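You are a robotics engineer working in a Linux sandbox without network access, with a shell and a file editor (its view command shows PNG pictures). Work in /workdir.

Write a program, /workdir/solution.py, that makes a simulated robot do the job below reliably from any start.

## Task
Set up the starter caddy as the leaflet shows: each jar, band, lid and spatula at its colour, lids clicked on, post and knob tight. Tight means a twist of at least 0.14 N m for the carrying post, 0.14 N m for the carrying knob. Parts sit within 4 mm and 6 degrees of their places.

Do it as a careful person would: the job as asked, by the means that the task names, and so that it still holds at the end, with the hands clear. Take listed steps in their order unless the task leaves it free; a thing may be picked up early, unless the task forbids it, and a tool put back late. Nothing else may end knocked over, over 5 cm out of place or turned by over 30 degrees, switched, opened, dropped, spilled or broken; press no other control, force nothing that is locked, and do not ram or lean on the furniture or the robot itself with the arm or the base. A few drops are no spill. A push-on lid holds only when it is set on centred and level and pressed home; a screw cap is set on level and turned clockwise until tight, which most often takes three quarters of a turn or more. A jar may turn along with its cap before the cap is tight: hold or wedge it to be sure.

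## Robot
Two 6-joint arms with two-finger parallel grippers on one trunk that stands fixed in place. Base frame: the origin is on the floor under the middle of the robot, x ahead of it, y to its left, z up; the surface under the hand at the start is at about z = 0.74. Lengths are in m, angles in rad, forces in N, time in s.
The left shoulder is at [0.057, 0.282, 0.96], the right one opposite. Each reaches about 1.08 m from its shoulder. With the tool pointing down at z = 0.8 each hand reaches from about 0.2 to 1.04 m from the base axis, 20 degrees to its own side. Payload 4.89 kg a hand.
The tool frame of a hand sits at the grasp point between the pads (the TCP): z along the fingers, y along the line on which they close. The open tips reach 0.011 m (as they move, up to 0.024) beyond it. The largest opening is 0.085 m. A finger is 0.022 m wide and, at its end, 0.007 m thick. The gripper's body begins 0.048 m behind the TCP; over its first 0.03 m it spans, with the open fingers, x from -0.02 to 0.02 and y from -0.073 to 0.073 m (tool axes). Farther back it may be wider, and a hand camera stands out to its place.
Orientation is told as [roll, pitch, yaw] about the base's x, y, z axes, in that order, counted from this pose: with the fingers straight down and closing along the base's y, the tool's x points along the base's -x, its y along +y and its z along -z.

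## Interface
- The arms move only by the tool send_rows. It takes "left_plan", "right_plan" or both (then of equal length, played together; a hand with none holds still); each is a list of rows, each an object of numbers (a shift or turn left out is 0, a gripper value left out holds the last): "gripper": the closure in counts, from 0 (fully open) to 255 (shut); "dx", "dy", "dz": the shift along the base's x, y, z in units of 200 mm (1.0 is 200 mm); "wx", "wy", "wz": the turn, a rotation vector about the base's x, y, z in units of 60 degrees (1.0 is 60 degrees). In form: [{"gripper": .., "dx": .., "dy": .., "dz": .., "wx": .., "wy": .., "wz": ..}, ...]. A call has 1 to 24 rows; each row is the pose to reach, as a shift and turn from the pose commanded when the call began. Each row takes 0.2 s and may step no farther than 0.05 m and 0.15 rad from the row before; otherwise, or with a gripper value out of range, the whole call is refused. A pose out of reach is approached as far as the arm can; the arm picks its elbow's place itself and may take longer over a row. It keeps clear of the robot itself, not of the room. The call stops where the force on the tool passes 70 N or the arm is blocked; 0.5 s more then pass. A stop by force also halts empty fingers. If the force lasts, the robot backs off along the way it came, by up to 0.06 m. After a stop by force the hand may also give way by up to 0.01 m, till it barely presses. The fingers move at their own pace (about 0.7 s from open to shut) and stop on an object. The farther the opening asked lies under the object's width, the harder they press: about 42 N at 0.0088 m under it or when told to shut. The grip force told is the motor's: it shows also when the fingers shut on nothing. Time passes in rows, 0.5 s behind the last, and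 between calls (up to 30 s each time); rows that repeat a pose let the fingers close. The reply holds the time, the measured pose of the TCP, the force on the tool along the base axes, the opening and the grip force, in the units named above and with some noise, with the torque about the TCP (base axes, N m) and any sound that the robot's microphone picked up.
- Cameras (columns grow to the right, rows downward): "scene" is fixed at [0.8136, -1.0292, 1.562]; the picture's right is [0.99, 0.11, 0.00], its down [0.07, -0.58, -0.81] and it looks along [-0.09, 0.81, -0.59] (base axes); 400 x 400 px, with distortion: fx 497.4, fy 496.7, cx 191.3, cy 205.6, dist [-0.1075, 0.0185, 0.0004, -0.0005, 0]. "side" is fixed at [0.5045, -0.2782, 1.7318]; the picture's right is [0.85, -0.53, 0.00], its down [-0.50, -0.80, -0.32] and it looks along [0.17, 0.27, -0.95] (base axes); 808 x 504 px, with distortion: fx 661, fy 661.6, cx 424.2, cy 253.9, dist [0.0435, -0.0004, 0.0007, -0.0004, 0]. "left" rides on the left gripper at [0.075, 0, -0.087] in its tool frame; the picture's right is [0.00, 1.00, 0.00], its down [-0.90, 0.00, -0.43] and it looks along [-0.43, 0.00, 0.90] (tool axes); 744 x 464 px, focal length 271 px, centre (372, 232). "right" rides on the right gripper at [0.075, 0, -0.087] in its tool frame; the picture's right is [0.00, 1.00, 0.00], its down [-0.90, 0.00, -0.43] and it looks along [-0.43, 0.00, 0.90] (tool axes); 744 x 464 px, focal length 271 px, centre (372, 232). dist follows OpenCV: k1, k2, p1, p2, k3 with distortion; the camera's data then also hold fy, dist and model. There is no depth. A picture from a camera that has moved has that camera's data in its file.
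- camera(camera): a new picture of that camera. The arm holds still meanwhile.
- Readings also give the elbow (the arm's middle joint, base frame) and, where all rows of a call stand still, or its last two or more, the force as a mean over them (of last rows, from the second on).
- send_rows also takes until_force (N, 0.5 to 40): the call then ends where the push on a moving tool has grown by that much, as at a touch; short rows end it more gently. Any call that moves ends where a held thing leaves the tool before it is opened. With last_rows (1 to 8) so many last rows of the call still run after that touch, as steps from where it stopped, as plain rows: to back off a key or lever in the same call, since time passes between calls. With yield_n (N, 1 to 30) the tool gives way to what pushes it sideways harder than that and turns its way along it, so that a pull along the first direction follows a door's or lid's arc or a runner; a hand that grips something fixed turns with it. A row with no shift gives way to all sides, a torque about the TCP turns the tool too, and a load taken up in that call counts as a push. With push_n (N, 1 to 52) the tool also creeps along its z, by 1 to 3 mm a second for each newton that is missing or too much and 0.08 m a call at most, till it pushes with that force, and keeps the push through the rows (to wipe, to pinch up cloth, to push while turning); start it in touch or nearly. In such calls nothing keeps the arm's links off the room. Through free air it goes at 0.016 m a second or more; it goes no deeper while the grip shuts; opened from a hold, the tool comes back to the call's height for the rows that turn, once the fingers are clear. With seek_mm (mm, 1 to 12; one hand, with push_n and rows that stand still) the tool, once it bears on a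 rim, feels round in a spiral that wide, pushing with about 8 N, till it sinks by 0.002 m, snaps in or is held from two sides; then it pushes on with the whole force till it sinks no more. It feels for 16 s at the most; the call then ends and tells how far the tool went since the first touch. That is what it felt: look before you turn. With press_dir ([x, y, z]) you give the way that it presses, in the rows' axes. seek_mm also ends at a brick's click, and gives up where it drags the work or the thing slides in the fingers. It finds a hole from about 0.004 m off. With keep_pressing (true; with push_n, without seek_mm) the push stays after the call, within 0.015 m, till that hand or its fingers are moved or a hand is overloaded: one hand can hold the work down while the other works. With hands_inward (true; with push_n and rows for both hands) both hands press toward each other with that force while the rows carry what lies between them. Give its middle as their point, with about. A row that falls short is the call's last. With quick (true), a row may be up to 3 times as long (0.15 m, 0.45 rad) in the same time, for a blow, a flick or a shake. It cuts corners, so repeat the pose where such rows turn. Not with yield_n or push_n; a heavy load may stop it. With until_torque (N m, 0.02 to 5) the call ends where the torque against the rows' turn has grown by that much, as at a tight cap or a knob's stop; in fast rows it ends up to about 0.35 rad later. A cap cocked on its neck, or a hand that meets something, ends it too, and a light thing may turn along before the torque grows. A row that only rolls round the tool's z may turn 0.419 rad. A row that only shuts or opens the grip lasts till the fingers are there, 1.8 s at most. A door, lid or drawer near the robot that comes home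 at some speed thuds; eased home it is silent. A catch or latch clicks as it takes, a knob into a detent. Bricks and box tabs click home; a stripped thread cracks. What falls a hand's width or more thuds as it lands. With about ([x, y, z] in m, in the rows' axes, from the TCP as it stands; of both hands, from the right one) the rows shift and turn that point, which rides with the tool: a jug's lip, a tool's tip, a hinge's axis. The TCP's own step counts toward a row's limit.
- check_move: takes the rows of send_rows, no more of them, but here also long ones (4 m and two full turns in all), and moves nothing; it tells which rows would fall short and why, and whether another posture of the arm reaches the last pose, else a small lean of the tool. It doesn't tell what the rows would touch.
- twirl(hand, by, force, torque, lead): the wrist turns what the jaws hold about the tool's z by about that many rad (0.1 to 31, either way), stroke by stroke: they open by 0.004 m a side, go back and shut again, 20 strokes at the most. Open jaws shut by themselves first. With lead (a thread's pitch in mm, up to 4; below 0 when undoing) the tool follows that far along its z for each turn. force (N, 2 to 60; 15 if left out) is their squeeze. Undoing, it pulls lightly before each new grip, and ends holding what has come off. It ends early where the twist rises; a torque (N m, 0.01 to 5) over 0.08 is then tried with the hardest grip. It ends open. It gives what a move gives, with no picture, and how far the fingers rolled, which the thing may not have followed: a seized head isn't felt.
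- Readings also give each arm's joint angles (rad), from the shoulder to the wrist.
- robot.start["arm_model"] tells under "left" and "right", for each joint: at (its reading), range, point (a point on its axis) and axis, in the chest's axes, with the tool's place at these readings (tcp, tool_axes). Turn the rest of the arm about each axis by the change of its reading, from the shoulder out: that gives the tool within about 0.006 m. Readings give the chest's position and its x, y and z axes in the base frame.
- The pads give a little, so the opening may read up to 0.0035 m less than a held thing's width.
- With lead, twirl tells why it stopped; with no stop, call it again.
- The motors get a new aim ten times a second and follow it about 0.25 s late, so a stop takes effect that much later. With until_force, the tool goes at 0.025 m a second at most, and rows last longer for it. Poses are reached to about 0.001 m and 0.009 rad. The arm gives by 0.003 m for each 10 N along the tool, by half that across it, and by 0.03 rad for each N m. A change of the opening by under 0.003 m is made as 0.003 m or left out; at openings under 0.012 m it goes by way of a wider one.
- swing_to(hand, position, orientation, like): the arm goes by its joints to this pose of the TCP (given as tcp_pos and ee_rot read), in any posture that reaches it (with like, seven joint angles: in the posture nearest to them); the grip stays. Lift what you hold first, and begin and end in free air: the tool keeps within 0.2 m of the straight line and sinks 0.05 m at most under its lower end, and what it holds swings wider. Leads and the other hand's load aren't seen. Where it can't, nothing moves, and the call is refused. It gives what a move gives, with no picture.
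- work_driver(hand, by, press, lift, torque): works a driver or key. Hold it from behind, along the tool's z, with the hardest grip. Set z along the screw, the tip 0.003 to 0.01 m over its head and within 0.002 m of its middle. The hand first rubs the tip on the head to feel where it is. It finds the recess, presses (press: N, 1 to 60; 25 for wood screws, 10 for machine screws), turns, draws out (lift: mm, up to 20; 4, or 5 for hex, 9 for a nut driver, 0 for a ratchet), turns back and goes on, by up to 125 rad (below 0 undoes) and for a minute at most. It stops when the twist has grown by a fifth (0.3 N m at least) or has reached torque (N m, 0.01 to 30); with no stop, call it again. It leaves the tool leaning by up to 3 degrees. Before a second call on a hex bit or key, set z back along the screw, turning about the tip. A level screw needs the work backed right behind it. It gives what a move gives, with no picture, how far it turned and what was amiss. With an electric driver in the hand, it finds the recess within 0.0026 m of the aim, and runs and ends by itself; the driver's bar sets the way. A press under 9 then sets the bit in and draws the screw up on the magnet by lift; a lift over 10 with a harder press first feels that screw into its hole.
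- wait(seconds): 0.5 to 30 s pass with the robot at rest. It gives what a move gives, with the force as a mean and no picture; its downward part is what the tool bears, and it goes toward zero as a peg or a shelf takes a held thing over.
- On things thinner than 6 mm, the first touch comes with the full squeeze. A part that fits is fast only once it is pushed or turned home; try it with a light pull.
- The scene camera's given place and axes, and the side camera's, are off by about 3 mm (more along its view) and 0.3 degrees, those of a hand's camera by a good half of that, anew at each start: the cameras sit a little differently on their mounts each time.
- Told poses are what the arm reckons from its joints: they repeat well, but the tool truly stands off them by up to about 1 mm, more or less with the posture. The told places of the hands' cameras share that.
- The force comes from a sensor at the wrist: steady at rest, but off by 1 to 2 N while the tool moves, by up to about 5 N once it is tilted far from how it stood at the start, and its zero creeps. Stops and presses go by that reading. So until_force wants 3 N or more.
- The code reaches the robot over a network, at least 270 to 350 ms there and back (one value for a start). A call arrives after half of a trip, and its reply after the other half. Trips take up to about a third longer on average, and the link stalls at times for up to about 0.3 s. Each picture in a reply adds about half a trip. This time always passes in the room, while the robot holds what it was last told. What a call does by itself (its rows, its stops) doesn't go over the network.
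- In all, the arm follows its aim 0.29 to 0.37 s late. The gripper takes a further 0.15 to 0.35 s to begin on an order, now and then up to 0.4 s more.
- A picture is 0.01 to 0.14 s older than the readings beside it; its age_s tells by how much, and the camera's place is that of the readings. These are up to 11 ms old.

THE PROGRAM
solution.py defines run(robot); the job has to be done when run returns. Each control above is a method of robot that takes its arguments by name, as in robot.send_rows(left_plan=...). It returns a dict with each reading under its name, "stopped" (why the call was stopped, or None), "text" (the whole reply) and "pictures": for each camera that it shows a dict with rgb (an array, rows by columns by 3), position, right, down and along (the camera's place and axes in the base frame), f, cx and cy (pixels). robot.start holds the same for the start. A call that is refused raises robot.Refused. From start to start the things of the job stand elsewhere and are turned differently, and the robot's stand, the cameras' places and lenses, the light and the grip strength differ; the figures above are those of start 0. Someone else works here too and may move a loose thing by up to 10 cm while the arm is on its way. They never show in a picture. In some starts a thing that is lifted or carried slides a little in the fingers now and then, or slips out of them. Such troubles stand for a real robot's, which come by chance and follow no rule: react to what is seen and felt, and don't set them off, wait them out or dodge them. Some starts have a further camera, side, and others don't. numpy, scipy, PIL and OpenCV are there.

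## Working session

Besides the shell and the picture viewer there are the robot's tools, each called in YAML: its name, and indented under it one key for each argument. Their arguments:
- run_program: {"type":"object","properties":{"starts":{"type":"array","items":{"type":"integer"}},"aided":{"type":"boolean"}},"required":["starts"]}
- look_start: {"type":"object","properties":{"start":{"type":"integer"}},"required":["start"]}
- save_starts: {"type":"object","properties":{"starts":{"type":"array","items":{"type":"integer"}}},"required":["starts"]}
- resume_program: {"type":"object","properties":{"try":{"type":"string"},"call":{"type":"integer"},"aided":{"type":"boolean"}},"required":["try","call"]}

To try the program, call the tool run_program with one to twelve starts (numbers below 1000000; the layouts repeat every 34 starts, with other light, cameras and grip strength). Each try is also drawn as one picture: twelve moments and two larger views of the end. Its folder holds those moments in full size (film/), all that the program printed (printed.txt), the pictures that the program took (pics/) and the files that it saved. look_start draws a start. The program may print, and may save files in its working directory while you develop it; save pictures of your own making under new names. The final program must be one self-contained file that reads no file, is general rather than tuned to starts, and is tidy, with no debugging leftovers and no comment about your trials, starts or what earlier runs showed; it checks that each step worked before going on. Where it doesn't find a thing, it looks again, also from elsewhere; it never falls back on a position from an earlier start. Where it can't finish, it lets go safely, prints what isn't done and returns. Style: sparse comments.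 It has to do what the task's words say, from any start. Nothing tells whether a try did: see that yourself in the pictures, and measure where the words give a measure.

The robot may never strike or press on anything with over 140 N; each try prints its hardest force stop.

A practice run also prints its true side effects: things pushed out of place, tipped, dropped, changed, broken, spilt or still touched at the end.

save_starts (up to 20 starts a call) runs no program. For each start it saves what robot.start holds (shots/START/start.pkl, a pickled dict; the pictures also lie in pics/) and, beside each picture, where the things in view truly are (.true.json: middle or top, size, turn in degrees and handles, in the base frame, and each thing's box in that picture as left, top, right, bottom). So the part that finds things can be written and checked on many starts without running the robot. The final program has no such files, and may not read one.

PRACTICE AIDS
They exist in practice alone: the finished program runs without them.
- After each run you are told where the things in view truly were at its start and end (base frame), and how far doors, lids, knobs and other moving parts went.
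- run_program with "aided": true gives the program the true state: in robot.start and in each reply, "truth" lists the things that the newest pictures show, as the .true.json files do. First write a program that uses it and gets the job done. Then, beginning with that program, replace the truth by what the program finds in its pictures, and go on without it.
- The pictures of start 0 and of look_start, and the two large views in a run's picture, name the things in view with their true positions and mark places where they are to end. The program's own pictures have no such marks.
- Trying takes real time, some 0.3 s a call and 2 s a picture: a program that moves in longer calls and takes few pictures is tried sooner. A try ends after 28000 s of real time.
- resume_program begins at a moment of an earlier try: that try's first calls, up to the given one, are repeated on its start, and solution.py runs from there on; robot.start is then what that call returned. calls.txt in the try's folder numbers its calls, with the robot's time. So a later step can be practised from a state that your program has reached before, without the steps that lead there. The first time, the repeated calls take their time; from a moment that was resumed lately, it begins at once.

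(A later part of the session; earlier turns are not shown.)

```bash
cd /workdir && cat src/70*.py src/90*.py src/91*.py
```

```text
# ---------------------------------------------------------------- the job

SURVEY = {"left": ((0.48, 0.25, 0, 0), (0.70, 0.28, 0, 0), (0.76, 0.08, -15, 15)),
          "right": ((0.48, -0.12, 0, 0), (0.70, -0.25, 0, 0), (0.80, -0.12, 15, 15))}
STICKS = ("post", "spatula", "pen", "thermometer")
THREAD_TURNS = {"post": 3, "knob": 6}
ON_BASE = vec(0.004, 0.004, 0, 0, 0, 0.02)
PROBES = [np.zeros((1, 3))] + [ring_number * 0.9 * MM * radial(math.pi * spaced(count)) for ring_number, count in
                               ((0, 1), (1, 6), (2, 10), (3, 14))]


class Job:
    def __init__(self, robot):
        self.world = World()
        self.arms = [Arm(robot, name, self.world) for name in SURVEY]

    def use(self, arm):
        for other in self.arms:
            if other is not arm and not other.resting:
                other.travel(other.rest)
        return arm

    def survey(self):
        world, views = self.world, []
        self.arms[1].move(self.arms[1].rest)
        for arm in self.arms:
            for x, y, yaw, lean in SURVEY[arm.name]:
                arm.move(Pose((x, y, 1.1), pointing(yaw * DEG, lean * DEG)))
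                views.append(arm.picture())
                note('survey', views[-1])  #DBG
            arm.move(arm.rest)
        world.base.pose, score = find_base(world.base, views)
        world.scenery = find_leaflets(views)
        dbg('base', round(score, 2), 'leaflets', len(world.scenery))  #DBG
        for arm in self.arms:
            self.use(arm)
            outward, around_base = heading(world.base.pose.p - arm.links.shoulder), []
            for yaw, height in ((-120, 0.24), (-40, 0.18), (40, 0.24), (120, 0.18)):
                arm.travel(Pose(world.base.pose.p + height * Z, pointing(outward + yaw * DEG)))
                around_base.append(arm.picture())
                note('calib', around_base[-1])  #DBG
            world.base.pose = calibrate(arm, world.base.outlines, world.base.pose, around_base)
            dbg('calib', arm.name, mm(arm.mount), mm(world.base.pose.p))  #DBG
            views += around_base
        world.find_all(views)
        thermometer = world.thermometer
        t = [t for v in views for t in v.entry['truth'] if 'thermo' in t['name']][-1]
        R = spin((t['yaw'] - 90) * DEG) @ turn(t['tilt'] * DEG * Y)
        thermometer.pose = Pose(np.array(t['centre']) - 0.055 * R[:, 2], R) if t['tilt'] > 45 else Pose([*t['centre'][:2], 0.746])
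        dump(world)  #DBG

    def sight(self, arm, part):
        """Measures a part from above it. False if it was not where it had been."""
        world, views = self.world, [arm.picture()]
        note('sight', views[-1], part)  #DBG
        if part.kind in STICKS:
            aside = Pose.stack([arm.aim @ Pose(k * Y) for k in (0.04, -0.04)])
            arm.move(aside[arm.clearance(aside, arm.opening).argmax()])
            views.append(arm.picture())
            note('sight2', views[-1], part)  #DBG
            pose, score = best_of(part.outlines, around(part.pose, 4 * MM, MM), views, 1.5 * MM)
            loose = 0.05 if part is world.thermometer else 0.005
            spread = vec(0.002, 0.002, 0, loose, loose, 0.03 * (part.kind == "spatula")) if upright(part.pose) else LYING
            pose, quality = max((world.refine(part, start, views, spread) for start in (part.pose, pose)), key=lambda row: row[1])
        else:
            pose, score = best_of(part.outlines, around(part.pose, 6 * MM, 1.5 * MM), views)
            if score < 0.35:
                near = part.pose.p[:2] - 0.13, part.pose.p[:2] + 0.13
                pose, score = find_standing(part, views, near, world.vacant(part, 0.6 * part.radius))
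            if score < 0.35:
                raise Lost(part, "is not where it was")
            pose, quality = world.refine(part, pose, views)
        moved = length(pose.p - part.pose.p)
        dbg('  sight', views[0].index, round(score, 2), round(quality, 2), mm(pose.p - part.pose.p), 'tilt', mm(pose.R[:2, 2]))  #DBG
        part.pose = pose
        return moved < 0.006

    def close_in(self, plan):
        arm, target = plan.arm, plan.target
        arm.move(plan.grasp.backed(target), pause=0)
        if arm.feel(target.p - arm.aim.p, 6, 0.005):
            raise Lost(plan.grasp.part, "was not reached")
        arm.settle(np.zeros(3), target.p, (1, 1, 1))

    def take(self, plan):
        arm, grasp, part = plan.arm, plan.grasp, plan.grasp.part
        lift = self.world.sunk(part) + HOVER
        self.close_in(plan)
        arm.grip(max(0, grasp.width - 0.01))
        dbg('  gripped', mm(arm.opening), arm.reply[arm.name + '_gripper_force'], mm(arm.tool.p - plan.target.p))  #DBG
        if not grasp.width - 0.004 < arm.opening < grasp.width + 0.002:
            raise Lost(part, "was not between the fingers")
        local = arm.tool.inverse() @ part.pose @ Pose(np.zeros(3), spin(plan.taking))
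        axes = align(local.R[:, 1], Y) @ local.R @ spin(-plan.taking)
        arm.in_hand = Pose(local.apply(grasp.hold) * (1, 0, 1) - axes @ grasp.hold, axes)
        arm.held, arm.held_width, arm.grasp = part, arm.opening, grasp
        arm.shift(lift * Z)
        view = arm.picture()  #DBG
        note('lifted', view, part)  #DBG
        self.measure_hold(arm, view)  #DBG

    def measure_hold(self, arm, view):
        """Finds how the held part lies in the fingers, in which it may have slid."""
        part = arm.held
        slides = np.array(list(itertools.product(np.arange(-6, 7, 1.5) * MM, np.arange(-9, 10, 1.5) * MM, np.arange(-18, 19, 1.5) * DEG)))
        held, quality = fit(part.outlines, part.pose, [view], vec(0.002, 0.0005, 0.0003, 0.002, 0.004, 0), pivot=view.tool)
        slid, score = best_of(part.outlines, view.tool @ Pose(slides[:, :2] @ (X, Z), turn(slides[:, 2:] * Y)) @ arm.in_hand, [view], 1.5 * MM)
        slid, better = fit(part.outlines, slid, [view], vec(0.003, 0.0005, 0.003, 0.002, 0.05, 0), pivot=view.tool)
        dbg('  hold', view.index, round(quality, 2), mm((held.p - part.pose.p) @ view.tool.R), '| slid', round(score, 2), round(better, 2), mm((slid.p - part.pose.p) @ view.tool.R), round(turn_between(part.pose.R, slid.R) @ view.tool.R[:, 1] / DEG, 1), 'SLID' * bool(better > quality + 0.2))  #DBG
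        part.pose = slid if better > quality + 0.2 else held
        arm.in_hand = view.tool.inverse() @ part.pose

    def measure_base(self, view):
        world, base = self.world, self.world.base
        hidden = world.hiding(base)
        pose, quality = fit(base.outlines, base.pose, [view], ON_BASE, hidden)
        if quality < 0.7:
            pose, _ = best_of(base.outlines, around(base.pose, 9 * MM, 3 * MM, np.arange(-30, 31, 1.5) * DEG), [view])
            pose, quality = fit(base.outlines, pose, [view], ON_BASE, hidden)
        dbg('  base', round(quality, 2), mm(pose.p - base.pose.p)[:2], round(turn_between(base.pose.R, pose.R)[2] / DEG, 1))  #DBG
        if quality < 0.55:
            raise Lost(base, "is not where it was")
        world.set_base(pose)

    def leaving(self, arm, goal, depth):
        """The tool pose that best sets the held part at a goal."""
        grasp = copy.copy(arm.grasp)
        grasp.tool = arm.in_hand.inverse()
        spins = vec(0, math.pi) if grasp.part.kind == "spatula" else ALL_ROUND
        if len(spins) > 2:
            spins = spins + heading(goal.R.T @ grasp.part.pose.R[:, 0])
        cost, roll = grasp.rate(arm, goal, spins, grasp.width + 0.01, depth + HOVER)
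        cost += 0.3 * np.abs(roll - arm.links.solve(arm.aim)[1])
        if not np.isfinite(cost.min()):
            raise Trouble(f"the {grasp.part.name} cannot be set down as it is held")
        return grasp.at(goal, spins[cost.argmin()])

    def bring_over_seat(self, arm):
        part, world = arm.held, self.world
        depth = world.seats[part].depth
        for looked in range(4):
            over = self.leaving(arm, world.goal(part), depth).shifted((depth + HOVER) * Z)
            if looked and length(over.p - arm.aim.p) < 0.006 and length(turn_between(arm.aim.R, over.R)) < 2 * DEG:
                return arm.move(over, pause=0) if length(turn_between(arm.tool.R, over.R)) > 0.012 else None
            arm.travel(over)
            view = arm.picture()
            note('over', view, part)  #DBG
            self.measure_hold(arm, view)
            self.measure_base(view)
        raise Trouble(f"the {part.name} does not stay still in the fingers")

    def probe(self, arm, place, depth):
        """Lowers the held part toward a place at the bottom of its seat. True if it went in."""
        part = arm.held
        arm.settle(arm.in_hand.p, place + (depth + 0.003) * Z, (1, 1, 1))
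        miss = part.pose.p - place  #DBG
        for force in (4, 7, 10):
            touched = arm.feel((place[2] - 0.008 - part.pose.p[2]) * Z, force, MM)
            height = part.pose.p[2] - place[2]
            dbg('  probe', mm(miss)[:2], force, touched, 'height', mm(height), 'of', mm(depth), mm(part.pose.p - place)[:2], arm.reply[arm.name + '_wrist_force'])  #DBG
            if not touched or not 1.5 * MM < height < depth - 1.5 * MM:
                break
        if height < max(2 * MM, depth - 8 * MM):
            return True
        arm.shift((0.003 + max(0, depth - height)) * Z, 0)
        return False

    def insert(self, arm):
        part, world = arm.held, self.world
        for offsets in PROBES:
            self.bring_over_seat(arm)
            if any(self.probe(arm, world.goal(part).p + offset, world.seats[part].depth) for offset in offsets):
                return
        raise Trouble(f"the {part.name} did not go in")

    def release(self, arm):
        arm.held = None
        arm.grip(min(FULL_OPENING, arm.grasp.width + 0.01))

    def stand_over(self, part, grasps, opening=None):
        plan = best_plan(self.arms, grasps, 0.0)
        if not plan:
            raise Trouble(f"no hand can get over the {part.name}")
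        self.use(plan.arm).travel(plan.grasp.backed(plan.target), opening or plan.opening)
        view = plan.arm.picture()
        note('stand', view, part)  #DBG
        self.measure_base(view)
        return plan

    def tighten(self, arm, part):
        grasp = Grasp(part, 0.0)
        width = grasp.width
        if arm.aim.R[2, 2] > -math.cos(3 * DEG):
            arm.move(arm.grasp.backed(arm.aim), pause=0)
            plan = self.stand_over(part, [grasp])
            self.close_in(plan)
            arm = plan.arm
        else:
            arm.move(Pose(part.pose.apply(grasp.tool.p), align(arm.aim.R[:, 2], -Z) @ arm.aim.R))
            arm.settle(np.zeros(3), part.pose.apply(grasp.tool.p))
        angle = THREAD_TURNS[part.kind] * 2 * math.pi - 1.6
        if not any(arm.twirl(share) for share in np.full(math.ceil(angle / 25), angle / math.ceil(angle / 25))):
            for _ in range(3):
                back = arm.links.solve(arm.aim)[1] + 0.7
                arm.move(Pose(arm.aim.p, spin(back) @ arm.aim.R), back)
                arm.grip(width - 0.01)
                done = not arm.send([Pose(arm.aim.p, spin(-0.05 * k) @ arm.aim.R) for k in range(1, 25)], until_torque=TIGHT)
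                dbg('  slow', round(arm.links.solve(arm.aim)[1], 2), said(arm.reply))  #DBG
                arm.grip(width + 0.01)
                if done:
                    break
            if not arm.twirl(0.2) and not arm.twirl(12):
                raise Trouble(f"the {part.name} did not come tight")
        part.pose = part.pose.shifted(-THREAD_TURNS[part.kind] * PITCH * Z)
        self.world.seat(part)
        return arm

    def press(self, arm, lid):
        arm.shift(0.022 * Z, 0)
        pads = [Grasp(lid, lean * DEG, (0.02, 0.02 + 0.011 * abs(math.sin(lean * DEG)), 0), cost=cost_of_lean(lean * DEG)) for lean in (0, 8, 15, 22)]
        for pad in pads:
            pad.back = 0.008
        plan = best_plan([arm], pads, 0.01)
        if not plan:
            raise Trouble(f"no hand can get over the {lid.name}")
        arm.travel(plan.target.shifted(0.004 * Z), 0.02)
        for force in (20, 40):
            if "snap" not in arm.heard:
                arm.feel(-0.024 * Z, force, MM)
                dbg('  press', force, mm(arm.tool.p - plan.target.p), arm.heard)  #DBG
        if "snap" not in arm.heard:
            arm.send([arm.aim] * 10, push_n=52, press_dir=[0, 0, -1])
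            dbg('  press', 52, mm(arm.tool.p - plan.target.p), arm.heard)  #DBG
        arm.aim = arm.tool
        arm.shift(0.02 * Z, 0)
        if "snap" not in arm.heard:
            raise Trouble(f"the {lid.name} did not click")

    def install(self, part):
        world = self.world
        for _ in range(3):
            plan = best_plan(self.arms, grasps_of(part), world.sunk(part) + HOVER, world.goal(part), world.seats[part].depth)
            if not plan:
                raise Trouble(f"no way to take the {part.name}")
            arm, grasp = self.use(plan.arm), plan.grasp
            dbg(part.name, 't', round(max(a.reply['time'] for a in self.arms)), arm.name, 'lean', round(grasp.lean / DEG), 'w', mm(grasp.width), mm(plan.opening), 'cost', round(plan.cost, 1))  #DBG
            arm.travel(grasp.backed(plan.target), plan.opening)
            if self.sight(arm, part):
                break
        self.take(plan)
        arm.heard = ""
        self.insert(arm)
        self.release(arm)
        part.pose = Pose(world.goal(part).p, align(part.pose.R[:, 2], Z) @ part.pose.R)
        world.seat(part)
        if part.kind in THREAD_TURNS:
            arm = self.tighten(arm, part)
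        if part.kind == "lid":
            self.press(arm, part)
        arm.move(grasp.backed(arm.aim))
        view = arm.picture()
        note('done', view, part)  #DBG
        self.measure_base(view)
        pose, quality = world.refine(part, part.pose, [view], vec(0.002, 0.002, 0.002, 0.02, 0.02, 0))
        dbg('  done', view.index, round(quality, 2), mm(pose.p - part.pose.p), mm(pose.R[:2, 2]))  #DBG

    def work(self):
        self.survey()
        skipped = set()
        for part in self.world.parts:
            if part.pose and not (part.colour in skipped and part.kind != "spatula") and not (part.kind == "knob" and "post" in skipped):
                try:
                    self.install(part)
                except Trouble as trouble:
                    dbg('TROUBLE', trouble, mm(part.pose.p))  #DBG
                    skipped.add(part.colour or part.name)
                    spot, part.pose = part.pose.p * (1, 1, 0) + 0.98 * Z, None
                    world.seated.pop(part, None)
                    for arm in self.arms:
                        if not arm.resting:
                            if arm.held:
                                arm.held = None
                                arm.grip(min(0.085, arm.opening + 0.015))
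                            outward = heading(spot - arm.links.shoulder)
                            spot = spot - radial(outward) * max(0, length((spot - arm.links.shoulder)[:2]) - 0.78)
                            for yaw in (-100, 0, 100):
                                try:
                                    arm.travel(Pose(spot, pointing(outward + yaw * DEG)))
                                except Trouble as second:
                                    dbg('TROUBLE2', second)  #DBG
                                    arm.move(Pose(arm.aim.p * (0.95, 1, 1) + 0.05 * Z, arm.aim.R))
                                arm.grip(0.085)
                                note('after', arm.picture(), part)  #DBG
        for arm in self.arms:
            arm.travel(arm.rest)


def run(robot):
    Job(robot).work()


import pickle, traceback, time as _time
_LOG, _JOB = [], []
def dbg(*a):
    with open('log.txt', 'a') as f: print(*a, file=f)
def mm(v): return np.round(np.asarray(v) * 1e3, 1).tolist()
def said(r): return [l for l in r['text'].split('\n') if not l.startswith(('time', 'left_', 'right_', 'chest', 'left joints', 'right joints'))]
def _state(world):
    return dict(parts={p.name: (p.pose.p, p.pose.R) for p in [world.base, world.rack] + world.parts if p.pose},
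                scenery=[(q.pose.p, q.pose.R) for q in world.scenery if q.kind == 'leaflet'], seated=[p.name for p in world.seated])
def dump(world): pickle.dump(_state(world), open('world.pkl', 'wb'))
_picture = Arm.picture
def _pic(self):
    class Spy:
        def camera(_, camera):
            Spy.r = robot.camera(camera=camera); return Spy.r
    robot, self.robot = self.robot, Spy()
    try: v = _picture(self)
    finally: self.robot = robot
    r = Spy.r
    _LOG.append(dict(tag='', arm=self.name, tool=(self.tool.p, self.tool.R), opening=self.opening, mount=self.mount.copy(), time=self.reply['time'],
                     cam={k: x for k, x in r['pictures'][self.name].items() if k != 'rgb'}, truth=r.get('truth'), world=_state(self.world),
                     held=self.held and self.held.name, in_hand=self.held and (self.in_hand.p, self.in_hand.R)))
    v.entry = _LOG[-1]; v.index = len(_LOG) - 1
    return v
Arm.picture = _pic
def note(tag, view, part=None): view.entry['tag'] = tag + (' ' + part.name if part else '')
_read = Arm.read
def _rd(self, reply):
    s = [l for l in said(reply) if l.strip()] if 'text' in reply and reply is not self.robot.start else []
    if any('heard' in l or 'left the tool' in l or 'reach' in l or 'blocked' in l for l in s): dbg('    !', round(reply['time']), self.name, [l[:110] for l in s])
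    _read(self, reply)
Arm.read = _rd
_run = run
def run(robot):
    t = _time.process_time()
    try: _run(robot)
    except Exception: dbg(traceback.format_exc()); print(traceback.format_exc()[-300:])
    finally: pickle.dump(_LOG, open('log.pkl', 'wb')); dbg('cpu', round(_time.process_time() - t))


def run(robot):
    world = World(); arm = Arm(robot, 'left', world)
    def base(r): return [t for t in robot.camera(camera='left')['truth'] if 'base' in t['name']][0]['yaw']
    dbg('start', mm(arm.tool.p), mm(arm.opening), base(0))
    for k in range(3):
        arm.read(robot.twirl(hand='left', by=31, force=10, lead=1.25)); arm.aim = arm.tool
        dbg('twirl', round(arm.reply['time']), mm(arm.tool.p), mm(arm.opening), said(arm.reply), base(0), arm.reply['left_joint angles'][-1])
        if arm.reply['stopped']: break
    arm.grip(0.02)
    dbg('gripped', mm(arm.opening), arm.force, arm.reply['left_wrist_torque'])
    for k in range(4):
        ok = arm.send([Pose(arm.aim.p, spin(-0.01 * j) @ arm.aim.R) for j in range(1, 25)], until_torque=0.2)
        dbg('turn', ok, round(heading(arm.tool.R[:, 0]), 3), arm.force, arm.reply['left_wrist_torque'], said(arm.reply), base(0))
        if not ok: break
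    for k in range(10):
        ok = arm.send([Pose(arm.aim.p, spin(-0.01) @ arm.aim.R)] * 3)
        dbg('step', ok, round(heading(arm.tool.R[:, 0]), 3), arm.force, arm.reply['left_wrist_torque'], said(arm.reply))
    dbg(base(0))
    arm.grip(0.05)
    arm.shift(0.06 * Z)
    for by in (0.1 * X, -0.012 * Z, 0.002 * Y, -0.001 * Y, 0.04 * Y):
        arm.shift(by); p = arm.tool; out = []
        for k in range(3):
            arm.read(robot.wait(seconds=0.5)); out += [mm(arm.tool.p - p.p), mm(turn_between(p.R, arm.tool.R))]
        dbg(mm(by), *out)
```

View /workdir/start0/pics/000_side.png

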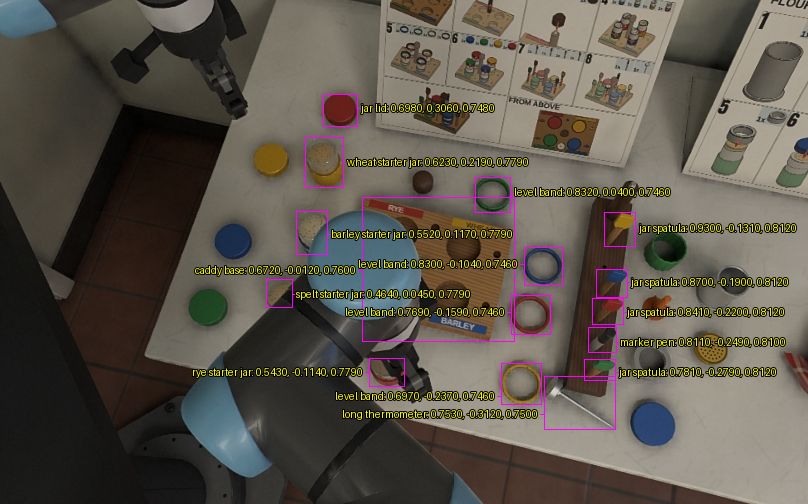

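```bash
cd /workdir && cat dev/runlog.py dev/plantest.py dev/losttest.py dev/show.py dev/thtest.py; ls runs | tail -40; cat runs/013_start1/log.txt 2>/dev/null | head -80
```

```text
import sys,glob,pickle;sys.path.insert(0,'/workdir/dev')
from PIL import Image
from sol import *
from show import *
from data import FakeArm
class Run:
    def __init__(s,name):
        s.d=glob.glob(f'/workdir/runs/{name}')[0]
        s.L=pickle.load(open(s.d+'/log.pkl','rb'))
        s.F=[f for f in sorted(glob.glob(s.d+'/pics/*.png'),key=lambda f:int(f.split('/')[-1].split('_')[0])) if not f.split('/')[-1].startswith('000')]
        s.F=s.F[-len(s.L):]
        s.arms={n:FakeArm(n) for n in ('left','right')}
        s.mounts={n:[x for x in s.L if x['arm']==n][-1]['mount'] for n in s.arms if any(x['arm']==n for x in s.L)}
        for k in range(min(6,len(s.L))): s.view(k)
    def recalibrate(s):
        W=s.world(14)
        for n,a in s.arms.items():
            V=[s.view(k) for k in s.find('calib') if s.L[k]['arm']==n]
            calibrate(a,W.base.outlines,W.base.pose,V); s.mounts[n]=a.mount
        return s
    def find(s,text): return [k for k,e in enumerate(s.L) if text in e['tag']]
    def rgb(s,k): return np.array(Image.open(s.F[k]).convert('RGB'))
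    def view(s,k):
        e=s.L[k]; a=s.arms[e['arm']]; a.tool=Pose(*e['tool']); a.opening=e['opening']
        a.mount=s.mounts[e['arm']]
        v=View(dict(e['cam'],rgb=s.rgb(k)),a); v.tag=e['tag']; v.e=e
        return v
    def world(s,k):
        D=s.L[k]['world']; W=World()
        for p in [W.base,W.rack]+W.parts:
            if p.name in D['parts']: p.pose=Pose(*D['parts'][p.name])
            if p.name in D['seated'] and p.pose: W.seated[p]=W.base.pose.inverse()@p.pose
        for q in D['scenery']: W.scenery.append(make_leaflet()); W.scenery[-1].pose=Pose(*q)
        W.named={p.name:p for p in [W.base,W.rack]+W.parts}
        return W
    def sheet(s,ks,out='/tmp/a.png',cols=3,box=(122,30,622,380),scale=1):
        ims=[]
        for k in ks:
            im=Image.fromarray(s.rgb(k)).crop(box); im=im.resize((int(im.width*scale),int(im.height*scale)),Image.LANCZOS)
            ImageDraw.Draw(im).text((3,3),f"{k} {s.L[k]['tag']}",fill=(255,0,255)); ims.append(im)
        mont(ims,out,cols)
if __name__=='__main__':
    r=Run(sys.argv[1]); r.sheet([k for t in sys.argv[2:] for k in ([int(t)] if t.isdigit() else r.find(t))])
import sys,time;sys.path.insert(0,'/workdir/dev')
from thtest import *
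class FakeRobot:
    start=pickle.load(open('/workdir/shots/0/start.pkl','rb'))
def state(name):
    s=int(name.split('start')[1]); W=World()
    D=pickle.load(open(f'/tmp/w/{s}.pkl' if name.startswith('008') else f'/workdir/runs/{name}/world.pkl','rb'))
    for p in [W.base,W.rack]+W.parts:
        if p.name in D['parts']: p.pose=Pose(*D['parts'][p.name])
    for q in D['scenery']: W.scenery.append(make_leaflet()); W.scenery[-1].pose=Pose(*q)
    W.scenery.append(make_box(W.rack.pose @ Pose((0.16, -0.045, 0)), (0.1, 0.155), 0.07))
    T=true_thermo(s); W.thermometer.pose=T
    for p in W.parts: W.put(p,p.pose)
    FakeRobot.start.setdefault('text',''); FakeRobot.start.setdefault('stopped',None)
    return W,[Arm(FakeRobot,n,W) for n in ('left','right')]
def tell(p): return p and f"{p.arm.name[0]} w{p.hold.width*1e3:.0f} l{p.lean/DEG:.0f} roll{math.degrees(math.asin(p.target.R[2,1])):.0f} c{p.cost:.1f}{' HALF' if p.halfway else ''}"
if __name__=='__main__':
  for name in sys.argv[2:]:
    W,arms=state(name); out=[]; t=time.time()
    for part in W.parts:
        if sys.argv[1]=='all' or part is W.thermometer:
            for _ in range(3):
                p=plan_to_carry(arms,W,part); out.append(f"{part.name.split()[-1][:3]}:{tell(p)}")
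                if not p or not p.halfway: break
                W.put(part,p.goal)
        W.put(part,W.goal(part).shifted(-THREAD_TURNS.get(part.kind,0)*PITCH*Z))
    print(name,round(time.time()-t,1),' | '.join(out),flush=True)
import sys,time;sys.path.insert(0,'/workdir/dev')
from holdstat import *
def groups(pat):
    for d in sorted(glob.glob('/workdir/runs/'+pat)):
        r=Run(d.split('/')[-1]); G={}
        for k,e in enumerate(r.L):
            if e['tag'].startswith('after'): G.setdefault(e['tag'][6:],[]).append(k)
        for n,ks in G.items(): yield r,n,ks
if __name__=='__main__':
  ims=[]
  for r,n,ks in groups(sys.argv[1]):
    W=r.world(ks[0]); part=W.named[n]; part.pose=None; V=[r.view(k).without(W.scenery) for k in ks]; t=time.time()
    c=np.mean([v.tool.p[:2] for v in V],0)
    skip=(part,W.base)+(tuple(W.jars.values()) if part.kind in('band','lid') else ())
    F=find_anyhow(part,V,(c-0.22,c+0.22),lambda p:W.distance(p,skip,0.02)); out=[]
    for p,sc in F[:4]:
        f,q=fit(part.outlines,p,V,vec(.003,.003,.003,.05,.05,.1),W.hiding(part,W.base),p@Pose(part.clue[1]*Z))
        tr=true_of(V[0].e,part,f) or true_of(V[-1].e,part,f)
        out.append((round(float(sc),2),round(float(q),2),round(math.degrees(math.acos(f.R[2,2]))),tr and (tr['tilt'],round(float(length(f.apply(part.height/2*Z)-tr['centre'])*1e3),1))))
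        if len(out)==1: ims+=[crop(v,part,f,size=180) for v in V[:2]]
    print(r.d[-7:],n,len(V),round(time.time()-t,1),out,flush=True)
  mont(ims,sys.argv[2],8)
import numpy as np,cv2
from PIL import Image,ImageDraw
from mont import mont
def crop(v,part,pose=None,half=None,size=290,marks=True,reach=3):
    import sol
    pose=pose or part.pose
    c=v.project(pose.apply([0,0,part.height/2]))
    P=np.vstack([v.project(o.edges(pose,v.pose.p)[0][0]) for o in part.outlines])
    c=(P.min(0)+P.max(0))/2
    half=half or max(15,(P.max(0)-P.min(0)).max()/2+8); k=size/(2*half)
    M=np.array([[k,0,size/2-k*c[0]],[0,k,size/2-k*c[1]]])
    im=Image.fromarray(cv2.warpAffine(v.rgb,M,(size,size),flags=cv2.INTER_CUBIC)); d=ImageDraw.Draw(im)
    for o in part.outlines:
        p,n,w=o.edges(pose,v.pose.p)
        for q in v.project(p[0][w[0]>0.3]):
            u=M@[*q,1]; d.ellipse([u[0]-1,u[1]-1,u[0]+1,u[1]+1],fill=(0,255,255))
    if marks:
        for q in sol.Marks(part.outlines,pose,v,reach).pixels:
            u=M@[*q,1]; d.point([(u[0],u[1]),(u[0]+1,u[1]),(u[0],u[1]+1),(u[0]+1,u[1]+1)],fill=(255,0,255))
    return im
def best_views(V,pose,n,h=0.0):
    ok=[v for v in V if v.open_at(v.project(pose.p+[0,0,h]))]
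    return sorted(ok,key=lambda v:np.linalg.norm(v.pose.p-pose.p))[:n]
def top(P,size=(290,370),lines=()):
    im=np.full((size[1],size[0],3),255,np.uint8); k=size[0]/1.1
    f=lambda p:(int((p[0]-.3)*k),int((.7-p[1])*k))
    for p in P:
        c=cv2.applyColorMap(np.uint8([[np.clip((p[2]-.74)/.28,0,1)*255]]),cv2.COLORMAP_JET)[0,0][::-1]
        cv2.circle(im,f(p),1,[int(x) for x in c],-1)
    for L in lines: cv2.polylines(im,[np.array([f(p) for p in L],np.int32)],True,(0,0,0))
    return Image.fromarray(im)
import sys,time;sys.path.insert(0,'/workdir/dev')
from runlog import *
from truth import truth
def true_thermo(s):
    t=[t for t in truth(s) if 'thermo' in t['name']]
    if not t: return None
    t=t[0]; R=spin((t['yaw']-90)*DEG)@turn(t['tilt']*DEG*Y)
    return Pose(np.array(t['centre'])-0.055*R[:,2],R)
def load(name):
    s=int(name.split('start')[1])
    if name.startswith('008'):
        import wd; V,W=wd.world(s); V=[v for v in V if v.tag in('survey','calib')] or V
    else:
        r=Run(name); V=[r.view(k) for k in range(14)]; W=r.world(14)
    W.thermometer.pose=None
    return s,V,W
if __name__=='__main__':
  for name in sys.argv[1:]:
    s,V,W=load(name); T=true_thermo(s); th=W.thermometer; t=time.time()
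    V0=V; V=[v.without(W.things()) for v in V]
    F=find_stems(th,V,WORK_AREA,lambda p:W.distance(p,(th,),0.05))
    rp,rs=W.in_rack(th,V0)
    err=lambda p:int(1e3*max(length(p.p-T.p),length(p.apply(.105*Z)-T.apply(.105*Z))))
    print(name,len(V),'tilt',round(math.degrees(math.acos(T.R[2,2]))),'rack',(round(rs,2),err(rp)),'lying',[(round(float(sc),2),err(p)) for p,sc in F[:6]],round(time.time()-t,1),flush=True)
003_start0
004_start2
005_start12
007_start0
008_start11
008_start15
008_start17
008_start28
008_start29
008_start3
008_start32
008_start4
008_start42
008_start7
009_start29
010_start1
010_start2
010_start29
010_start5
011_start2
012_start12
012_start2
012_start6
013_start35
013_start37
013_start38
013_start43
013_start48
013_start54
013_start56
013_start58
013_start61
013_start65
013_start66
013_start68
```

```bash
cd /workdir && cat runs/013_start35/log.txt | cut -c1-220 | head -150; ls runs/013_start35
```

```text
base 0.58 leaflets 2
calib left [-1.6, -0.9, 1.3, -2.5, -0.8, -0.2] [702.5, 96.5, 740.0]
calib right [0.1, 0.3, 1.5, 0.8, 2.5, 0.8] [703.6, 97.4, 740.0]
found blue spatula 0.86
found green spatula 0.93
found yellow spatula 0.93
found red spatula 0.8
found post 0.86
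found pen 0.84
found blue jar 0.86
found green jar 0.79
found yellow jar 0.86
found red jar 0.74
found blue band 0.95
found green band 0.9
found yellow band 0.7
found red band 0.7
found blue lid 0.83
found green lid 0.95
found yellow lid 0.91
found red lid 0.9
found knob 0.98
post t 90 left lean 43 w 22.0 40.0 cost 3.6
  sight 14 0.78 0.69 [-0.9, -0.5, 0.0] tilt [1.3, 0.7]
  gripped 21.6 23.1 [-0.3, 0.1, 0.2]
  hold 16 0.77 [0.6, -1.1, -0.2] | slid 0.78 0.76 [0.5, -1.1, -1.8] -0.0 
  hold 17 0.66 [-0.1, -0.1, -0.0] | slid 0.75 0.63 [7.3, -0.2, -0.4] 3.3 
  base 0.81 [-1.7, -0.3] 0.2
  probe [-0.2, -0.5] 4 True height 0.0 of 9.0 [0.2, -0.4] [0.0, 2.8, 2.4]
  base 0.89 [0.0, -0.7] -0.1
  twirl 206 [702.7, 97.5, 884.0] ['fingers rolled: 17.244', 'strokes: 7']
  slow 0.51 []
  slow -0.19 ['stopped in row 12 (left hand): the torque grew by the amount asked; the commanded pose is now the measured one']
  twirl 248 [702.5, 97.5, 883.9] ['fingers rolled: 0.0', 'strokes: 2', 'stopped: the twist at the wrist rose to the torque asked for']
  base 0.89 [0.1, -0.1] 0.0
  done 19 0.76 [0.1, 0.1, 0.9] [-0.5, -1.1]
knob t 250 left lean 0 w 34.0 52.0 cost 0.0
  sight 20 0.89 0.96 [-0.1, -0.2, 0.0] tilt [0.0, 0.0]
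  gripped 33.6 25.2 [-0.0, 0.0, 0.0]
  hold 21 0.9 [-0.1, -1.0, -0.1] | slid 0.8 0.9 [0.2, -1.0, 0.1] 2.6 
  hold 22 0.53 [-0.1, -0.1, 0.0] | slid 0.49 0.47 [-0.4, -0.0, 0.5] 0.5 
  base 0.9 [-0.1, -0.0] -0.0
  probe [-0.1, -0.1] 4 True height -0.2 of 4.7 [0.0, 0.3] [1.3, 1.0, 1.0]
  twirl 353 [702.2, 97.4, 924.5] ['fingers rolled: 18.047', 'strokes: 7']
  twirl 420 [702.9, 98.2, 921.5] ['fingers rolled: 15.882', 'strokes: 6']
  slow 0.5 []
  slow 0.5 []
  slow 0.5 []
  twirl 478 [702.6, 97.7, 921.2] ['fingers rolled: 0.0', 'strokes: 2', 'stopped: the twist at the wrist rose to the torque asked for']
  base 0.86 [0.0, 0.2] -0.0
  done 23 0.33 [0.0, 0.4, 0.0] [-0.8, -0.3]
blue jar t 480 left lean 0 w 48.0 66.0 cost 0.5
  sight 24 0.68 0.6 [-1.0, 0.6, 0.0] tilt [0.0, 0.0]
  gripped 47.2 23.9 [-0.2, 0.0, 0.2]
  hold 25 0.48 [0.1, -0.5, -0.0] | slid 0.76 0.9 [-1.7, -1.0, 1.1] -1.8 SLID
  hold 26 0.38 [-1.5, -0.5, -0.0] | slid 0.62 0.6 [0.7, -0.2, -1.7] 2.1 SLID
  base 0.98 [-0.0, 0.3] 0.0
  hold 27 0.65 [-0.0, -0.1, 0.0] | slid 0.64 0.6 [0.5, -0.2, -2.6] -0.8 
  base 0.98 [-0.1, -0.1] 0.0
  probe [-0.1, -0.2] 4 True height 0.6 of 18.0 [0.3, -0.2] [1.1, 0.7, 1.6]
  base 0.95 [0.1, 0.1] -0.0
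  done 28 0.73 [-1.1, 0.1, 0.4] [5.1, 4.8]
green jar t 518 left lean 15 w 48.0 66.0 cost 0.6
  sight 29 0.84 0.82 [-0.2, -0.5, 0.0] tilt [0.0, 0.0]
  gripped 47.6 25.0 [0.1, 0.2, 0.0]
  hold 30 0.78 [0.0, -1.1, -0.1] | slid 0.8 0.57 [-1.1, -0.4, 4.4] -0.3 
  hold 31 0.8 [0.0, -0.2, -0.1] | slid 0.79 0.82 [-0.0, -0.2, 0.7] 0.6 
  base 0.81 [-0.3, 0.0] 0.0
  probe [-0.6, 0.2] 4 True height -0.0 of 18.0 [-0.4, -0.4] [1.0, 1.5, 2.1]
  base 0.82 [0.1, 0.2] -0.0
  done 32 0.71 [-0.9, -0.3, 0.2] [2.6, 6.6]
yellow jar t 561 left lean 0 w 48.0 66.0 cost 0.5
  sight 33 0.68 0.4 [-0.6, -0.0, 0.0] tilt [0.0, 0.0]
  gripped 48.0 25.2 [-0.3, 0.1, -0.2]
  hold 34 0.62 [0.4, -1.0, 0.0] | slid 0.8 0.62 [-0.7, -0.6, 1.9] -2.0 
  hold 35 0.72 [-0.2, -0.2, -0.1] | slid 0.81 0.88 [-0.8, -0.3, 4.1] 2.2 
  base 0.99 [0.2, -0.1] 0.0
  probe [0.1, 0.0] 4 True height 0.1 of 18.0 [0.2, 0.0] [0.4, 0.9, 1.4]
  base 0.98 [0.1, -0.2] 0.0
  done 36 0.95 [0.5, 0.7, -0.7] [1.6, 8.4]
red jar t 597 left lean 0 w 48.0 66.0 cost 0.7
  sight 37 0.66 0.42 [-0.3, -0.2, 0.0] tilt [0.0, 0.0]
  gripped 48.0 23.9 [0.5, 0.4, -0.4]
  hold 38 0.52 [0.6, -0.2, 0.0] | slid 0.74 0.72 [-1.7, -0.8, 3.1] -1.5 
  hold 39 0.92 [-1.2, -0.6, -0.0] | slid 0.79 0.82 [-1.8, -0.7, 2.6] 0.7 
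  base 0.96 [0.1, -0.4] -0.0
  probe [-0.1, 0.4] 4 True height 0.3 of 18.0 [0.2, 0.1] [1.0, 1.0, 1.1]
  base 0.99 [-0.2, -0.1] -0.0
  done 40 0.9 [-1.1, -1.7, 0.2] [-5.9, -2.0]
blue band t 652 right lean 8 w 58.0 76.0 cost 1.9
  sight 41 0.89 0.84 [1.3, 1.1, 0.0] tilt [0.0, 0.0]
  gripped 57.6 22.1 [-0.2, 0.4, 0.4]
  hold 42 0.89 [-0.2, 0.8, -0.1] | slid 0.86 0.87 [-1.3, 0.5, 1.5] -1.6 
  hold 43 1.0 [0.0, 0.1, -0.1] | slid 0.88 1.0 [-0.2, 0.1, 0.2] -0.6 
  base 0.9 [1.4, 1.6] -0.1
  probe [0.3, -0.2] 4 True height 0.3 of 38.0 [0.9, -0.2] [-1.2, 0.1, 1.4]
  base 0.98 [-0.2, 0.2] 0.0
  done 44 0.55 [1.4, -0.2, -0.6] [0.8, -6.4]
green band t 704 left lean 15 w 58.0 76.0 cost 2.1
  sight 45 0.89 0.89 [-0.7, 0.2, 0.0] tilt [0.0, 0.0]
  gripped 57.2 21.9 [0.3, 0.2, -0.2]
  hold 46 0.89 [0.0, -0.9, 0.0] | slid 0.86 0.89 [-0.3, -1.0, 0.2] -0.7 
  hold 47 1.0 [-0.1, -0.2, -0.0] | slid 0.87 0.95 [-0.3, -0.1, 0.3] -0.4 
  base 0.9 [-1.2, -1.0] 0.1
  probe [0.2, -0.5] 4 True height -0.1 of 38.0 [0.3, 0.1] [0.6, 2.0, 2.3]
  base 0.86 [0.0, 0.1] -0.0
  done 48 0.81 [0.7, -0.2, -0.4] [-0.1, -1.8]
yellow band t 756 left lean 0 w 58.0 76.0 cost 1.3
  sight 49 0.89 0.8 [-0.3, -0.3, 0.0] tilt [0.0, 0.0]
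  gripped 57.6 22.6 [0.1, -0.2, -0.3]
  hold 50 0.76 [-0.5, -1.0, -0.2] | slid 0.84 0.97 [-1.3, -1.0, 1.1] -2.4 SLID
  hold 51 0.89 [0.1, -0.1, -0.0] | slid 0.87 0.89 [0.2, -0.1, -0.2] 0.2 
  base 0.97 [0.0, 0.0] -0.1
  probe [-0.1, 0.3] 4 True height 34.7 of 38.0 [0.1, -0.4] [0.4, 1.1, 0.6]
  probe [-0.1, 0.3] 7 True height -1.0 of 38.0 [-0.1, 0.0] [0.7, 0.9, 2.6]
  base 0.98 [0.2, -0.7] 0.0
  done 52 0.39 [-1.2, 0.0, -0.4] [-4.7, -4.9]
red band t 813 left lean 0 w 58.0 76.0 cost 1.3
  sight 53 0.88 0.75 [-0.7, -0.2, 0.0] tilt [0.0, 0.0]
  gripped 58.0 24.9 [-0.1, 0.4, 0.3]
  hold 54 0.72 [-0.2, -0.9, -0.1] | slid 0.8 0.75 [-2.1, -0.6, 2.7] -3.6 
  hold 55 0.82 [-0.1, -0.2, 0.0] | slid 0.88 0.95 [-1.4, 0.1, 2.2] -3.1 
  base 0.94 [0.0, 0.2] -0.0
  probe [0.0, 0.1] 4 True height -0.1 of 38.0 [0.1, 0.2] [0.8, 1.5, 1.4]
  base 0.94 [-0.1, -0.1] 0.0
  done 56 0.52 [-0.4, 0.2, -1.5] [-3.8, 0.1]
blue lid t 868 left lean 0 w 55.0 73.0 cost 1.7
  sight 57 0.89 0.75 [-0.3, -0.3, 0.0] tilt [0.0, 0.0]
  gripped 54.0 22.9 [-0.3, -0.1, -0.3]
  hold 58 0.9 [-0.0, -0.8, 0.1] | slid 0.85 0.86 [-0.7, -0.7, 1.1] -1.9 
  hold 59 0.8 [-0.1, -0.2, 0.1] | slid 0.81 0.64 [-2.5, -0.3, 3.2] -5.4 
  base 0.89 [-0.1, 0.4] -0.0
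  probe [0.0, -0.4] 4 True height -0.5 of 11.7 [0.1, -0.5] [1.1, 1.0, 1.9]
  press 20 [-0.1, 0.1, -5.3] 
    ! 926 left ['heard: snap', 'stopped in row 24 (left hand): the force on the tool changed by as much as was asked; the commanded pose now l']
  press 40 [0.2, -0.3, -6.5] heard: snap
  base 0.84 [0.1, -0.3] 0.0
  done 60 0.5 [0.3, 0.0, -0.2] [-1.2, 0.9]
green lid t 930 left lean 0 w 55.0 73.0 cost 1.7
  sight 61 0.89 0.93 [-0.5, -0.9, 0.0] tilt [0.0, 0.0]
  gripped 54.8 23.0 [-0.0, 0.1, 0.0]
  hold 62 0.76 [0.9, -0.9, 0.0] | slid 0.85 0.59 [-2.3, -0.2, 4.3] -7.4 
  hold 63 0.67 [-0.0, -0.1, 0.0] | slid 0.82 0.91 [-1.0, -0.1, 1.4] -3.4 SLID
  base 0.88 [0.5, 0.6] -0.0
  hold 64 0.77 [-0.2, 0.1, 0.1] | slid 0.84 0.57 [-3.2, 0.3, 4.0] -8.2 
  base 0.93 [-0.2, -0.3] 0.0
  probe [-0.3, 0.1] 4 True height 7.6 of 11.7 [-0.0, 0.3] [1.9, 1.1, 0.9]
  probe [-0.3, 0.1] 7 True height -1.8 of 11.7 [0.1, 0.1] [0.8, 1.7, 2.5]
  press 20 [0.4, -0.1, -5.2] 
    ! 990 left ['heard: snap', 'stopped in row 22 (left hand): the force on the tool changed by as much as was asked; the commanded pose now l']
calls.txt
film
film.png
log.pkl
log.txt
pics
printed.txt
solution.py
world.pkl
```

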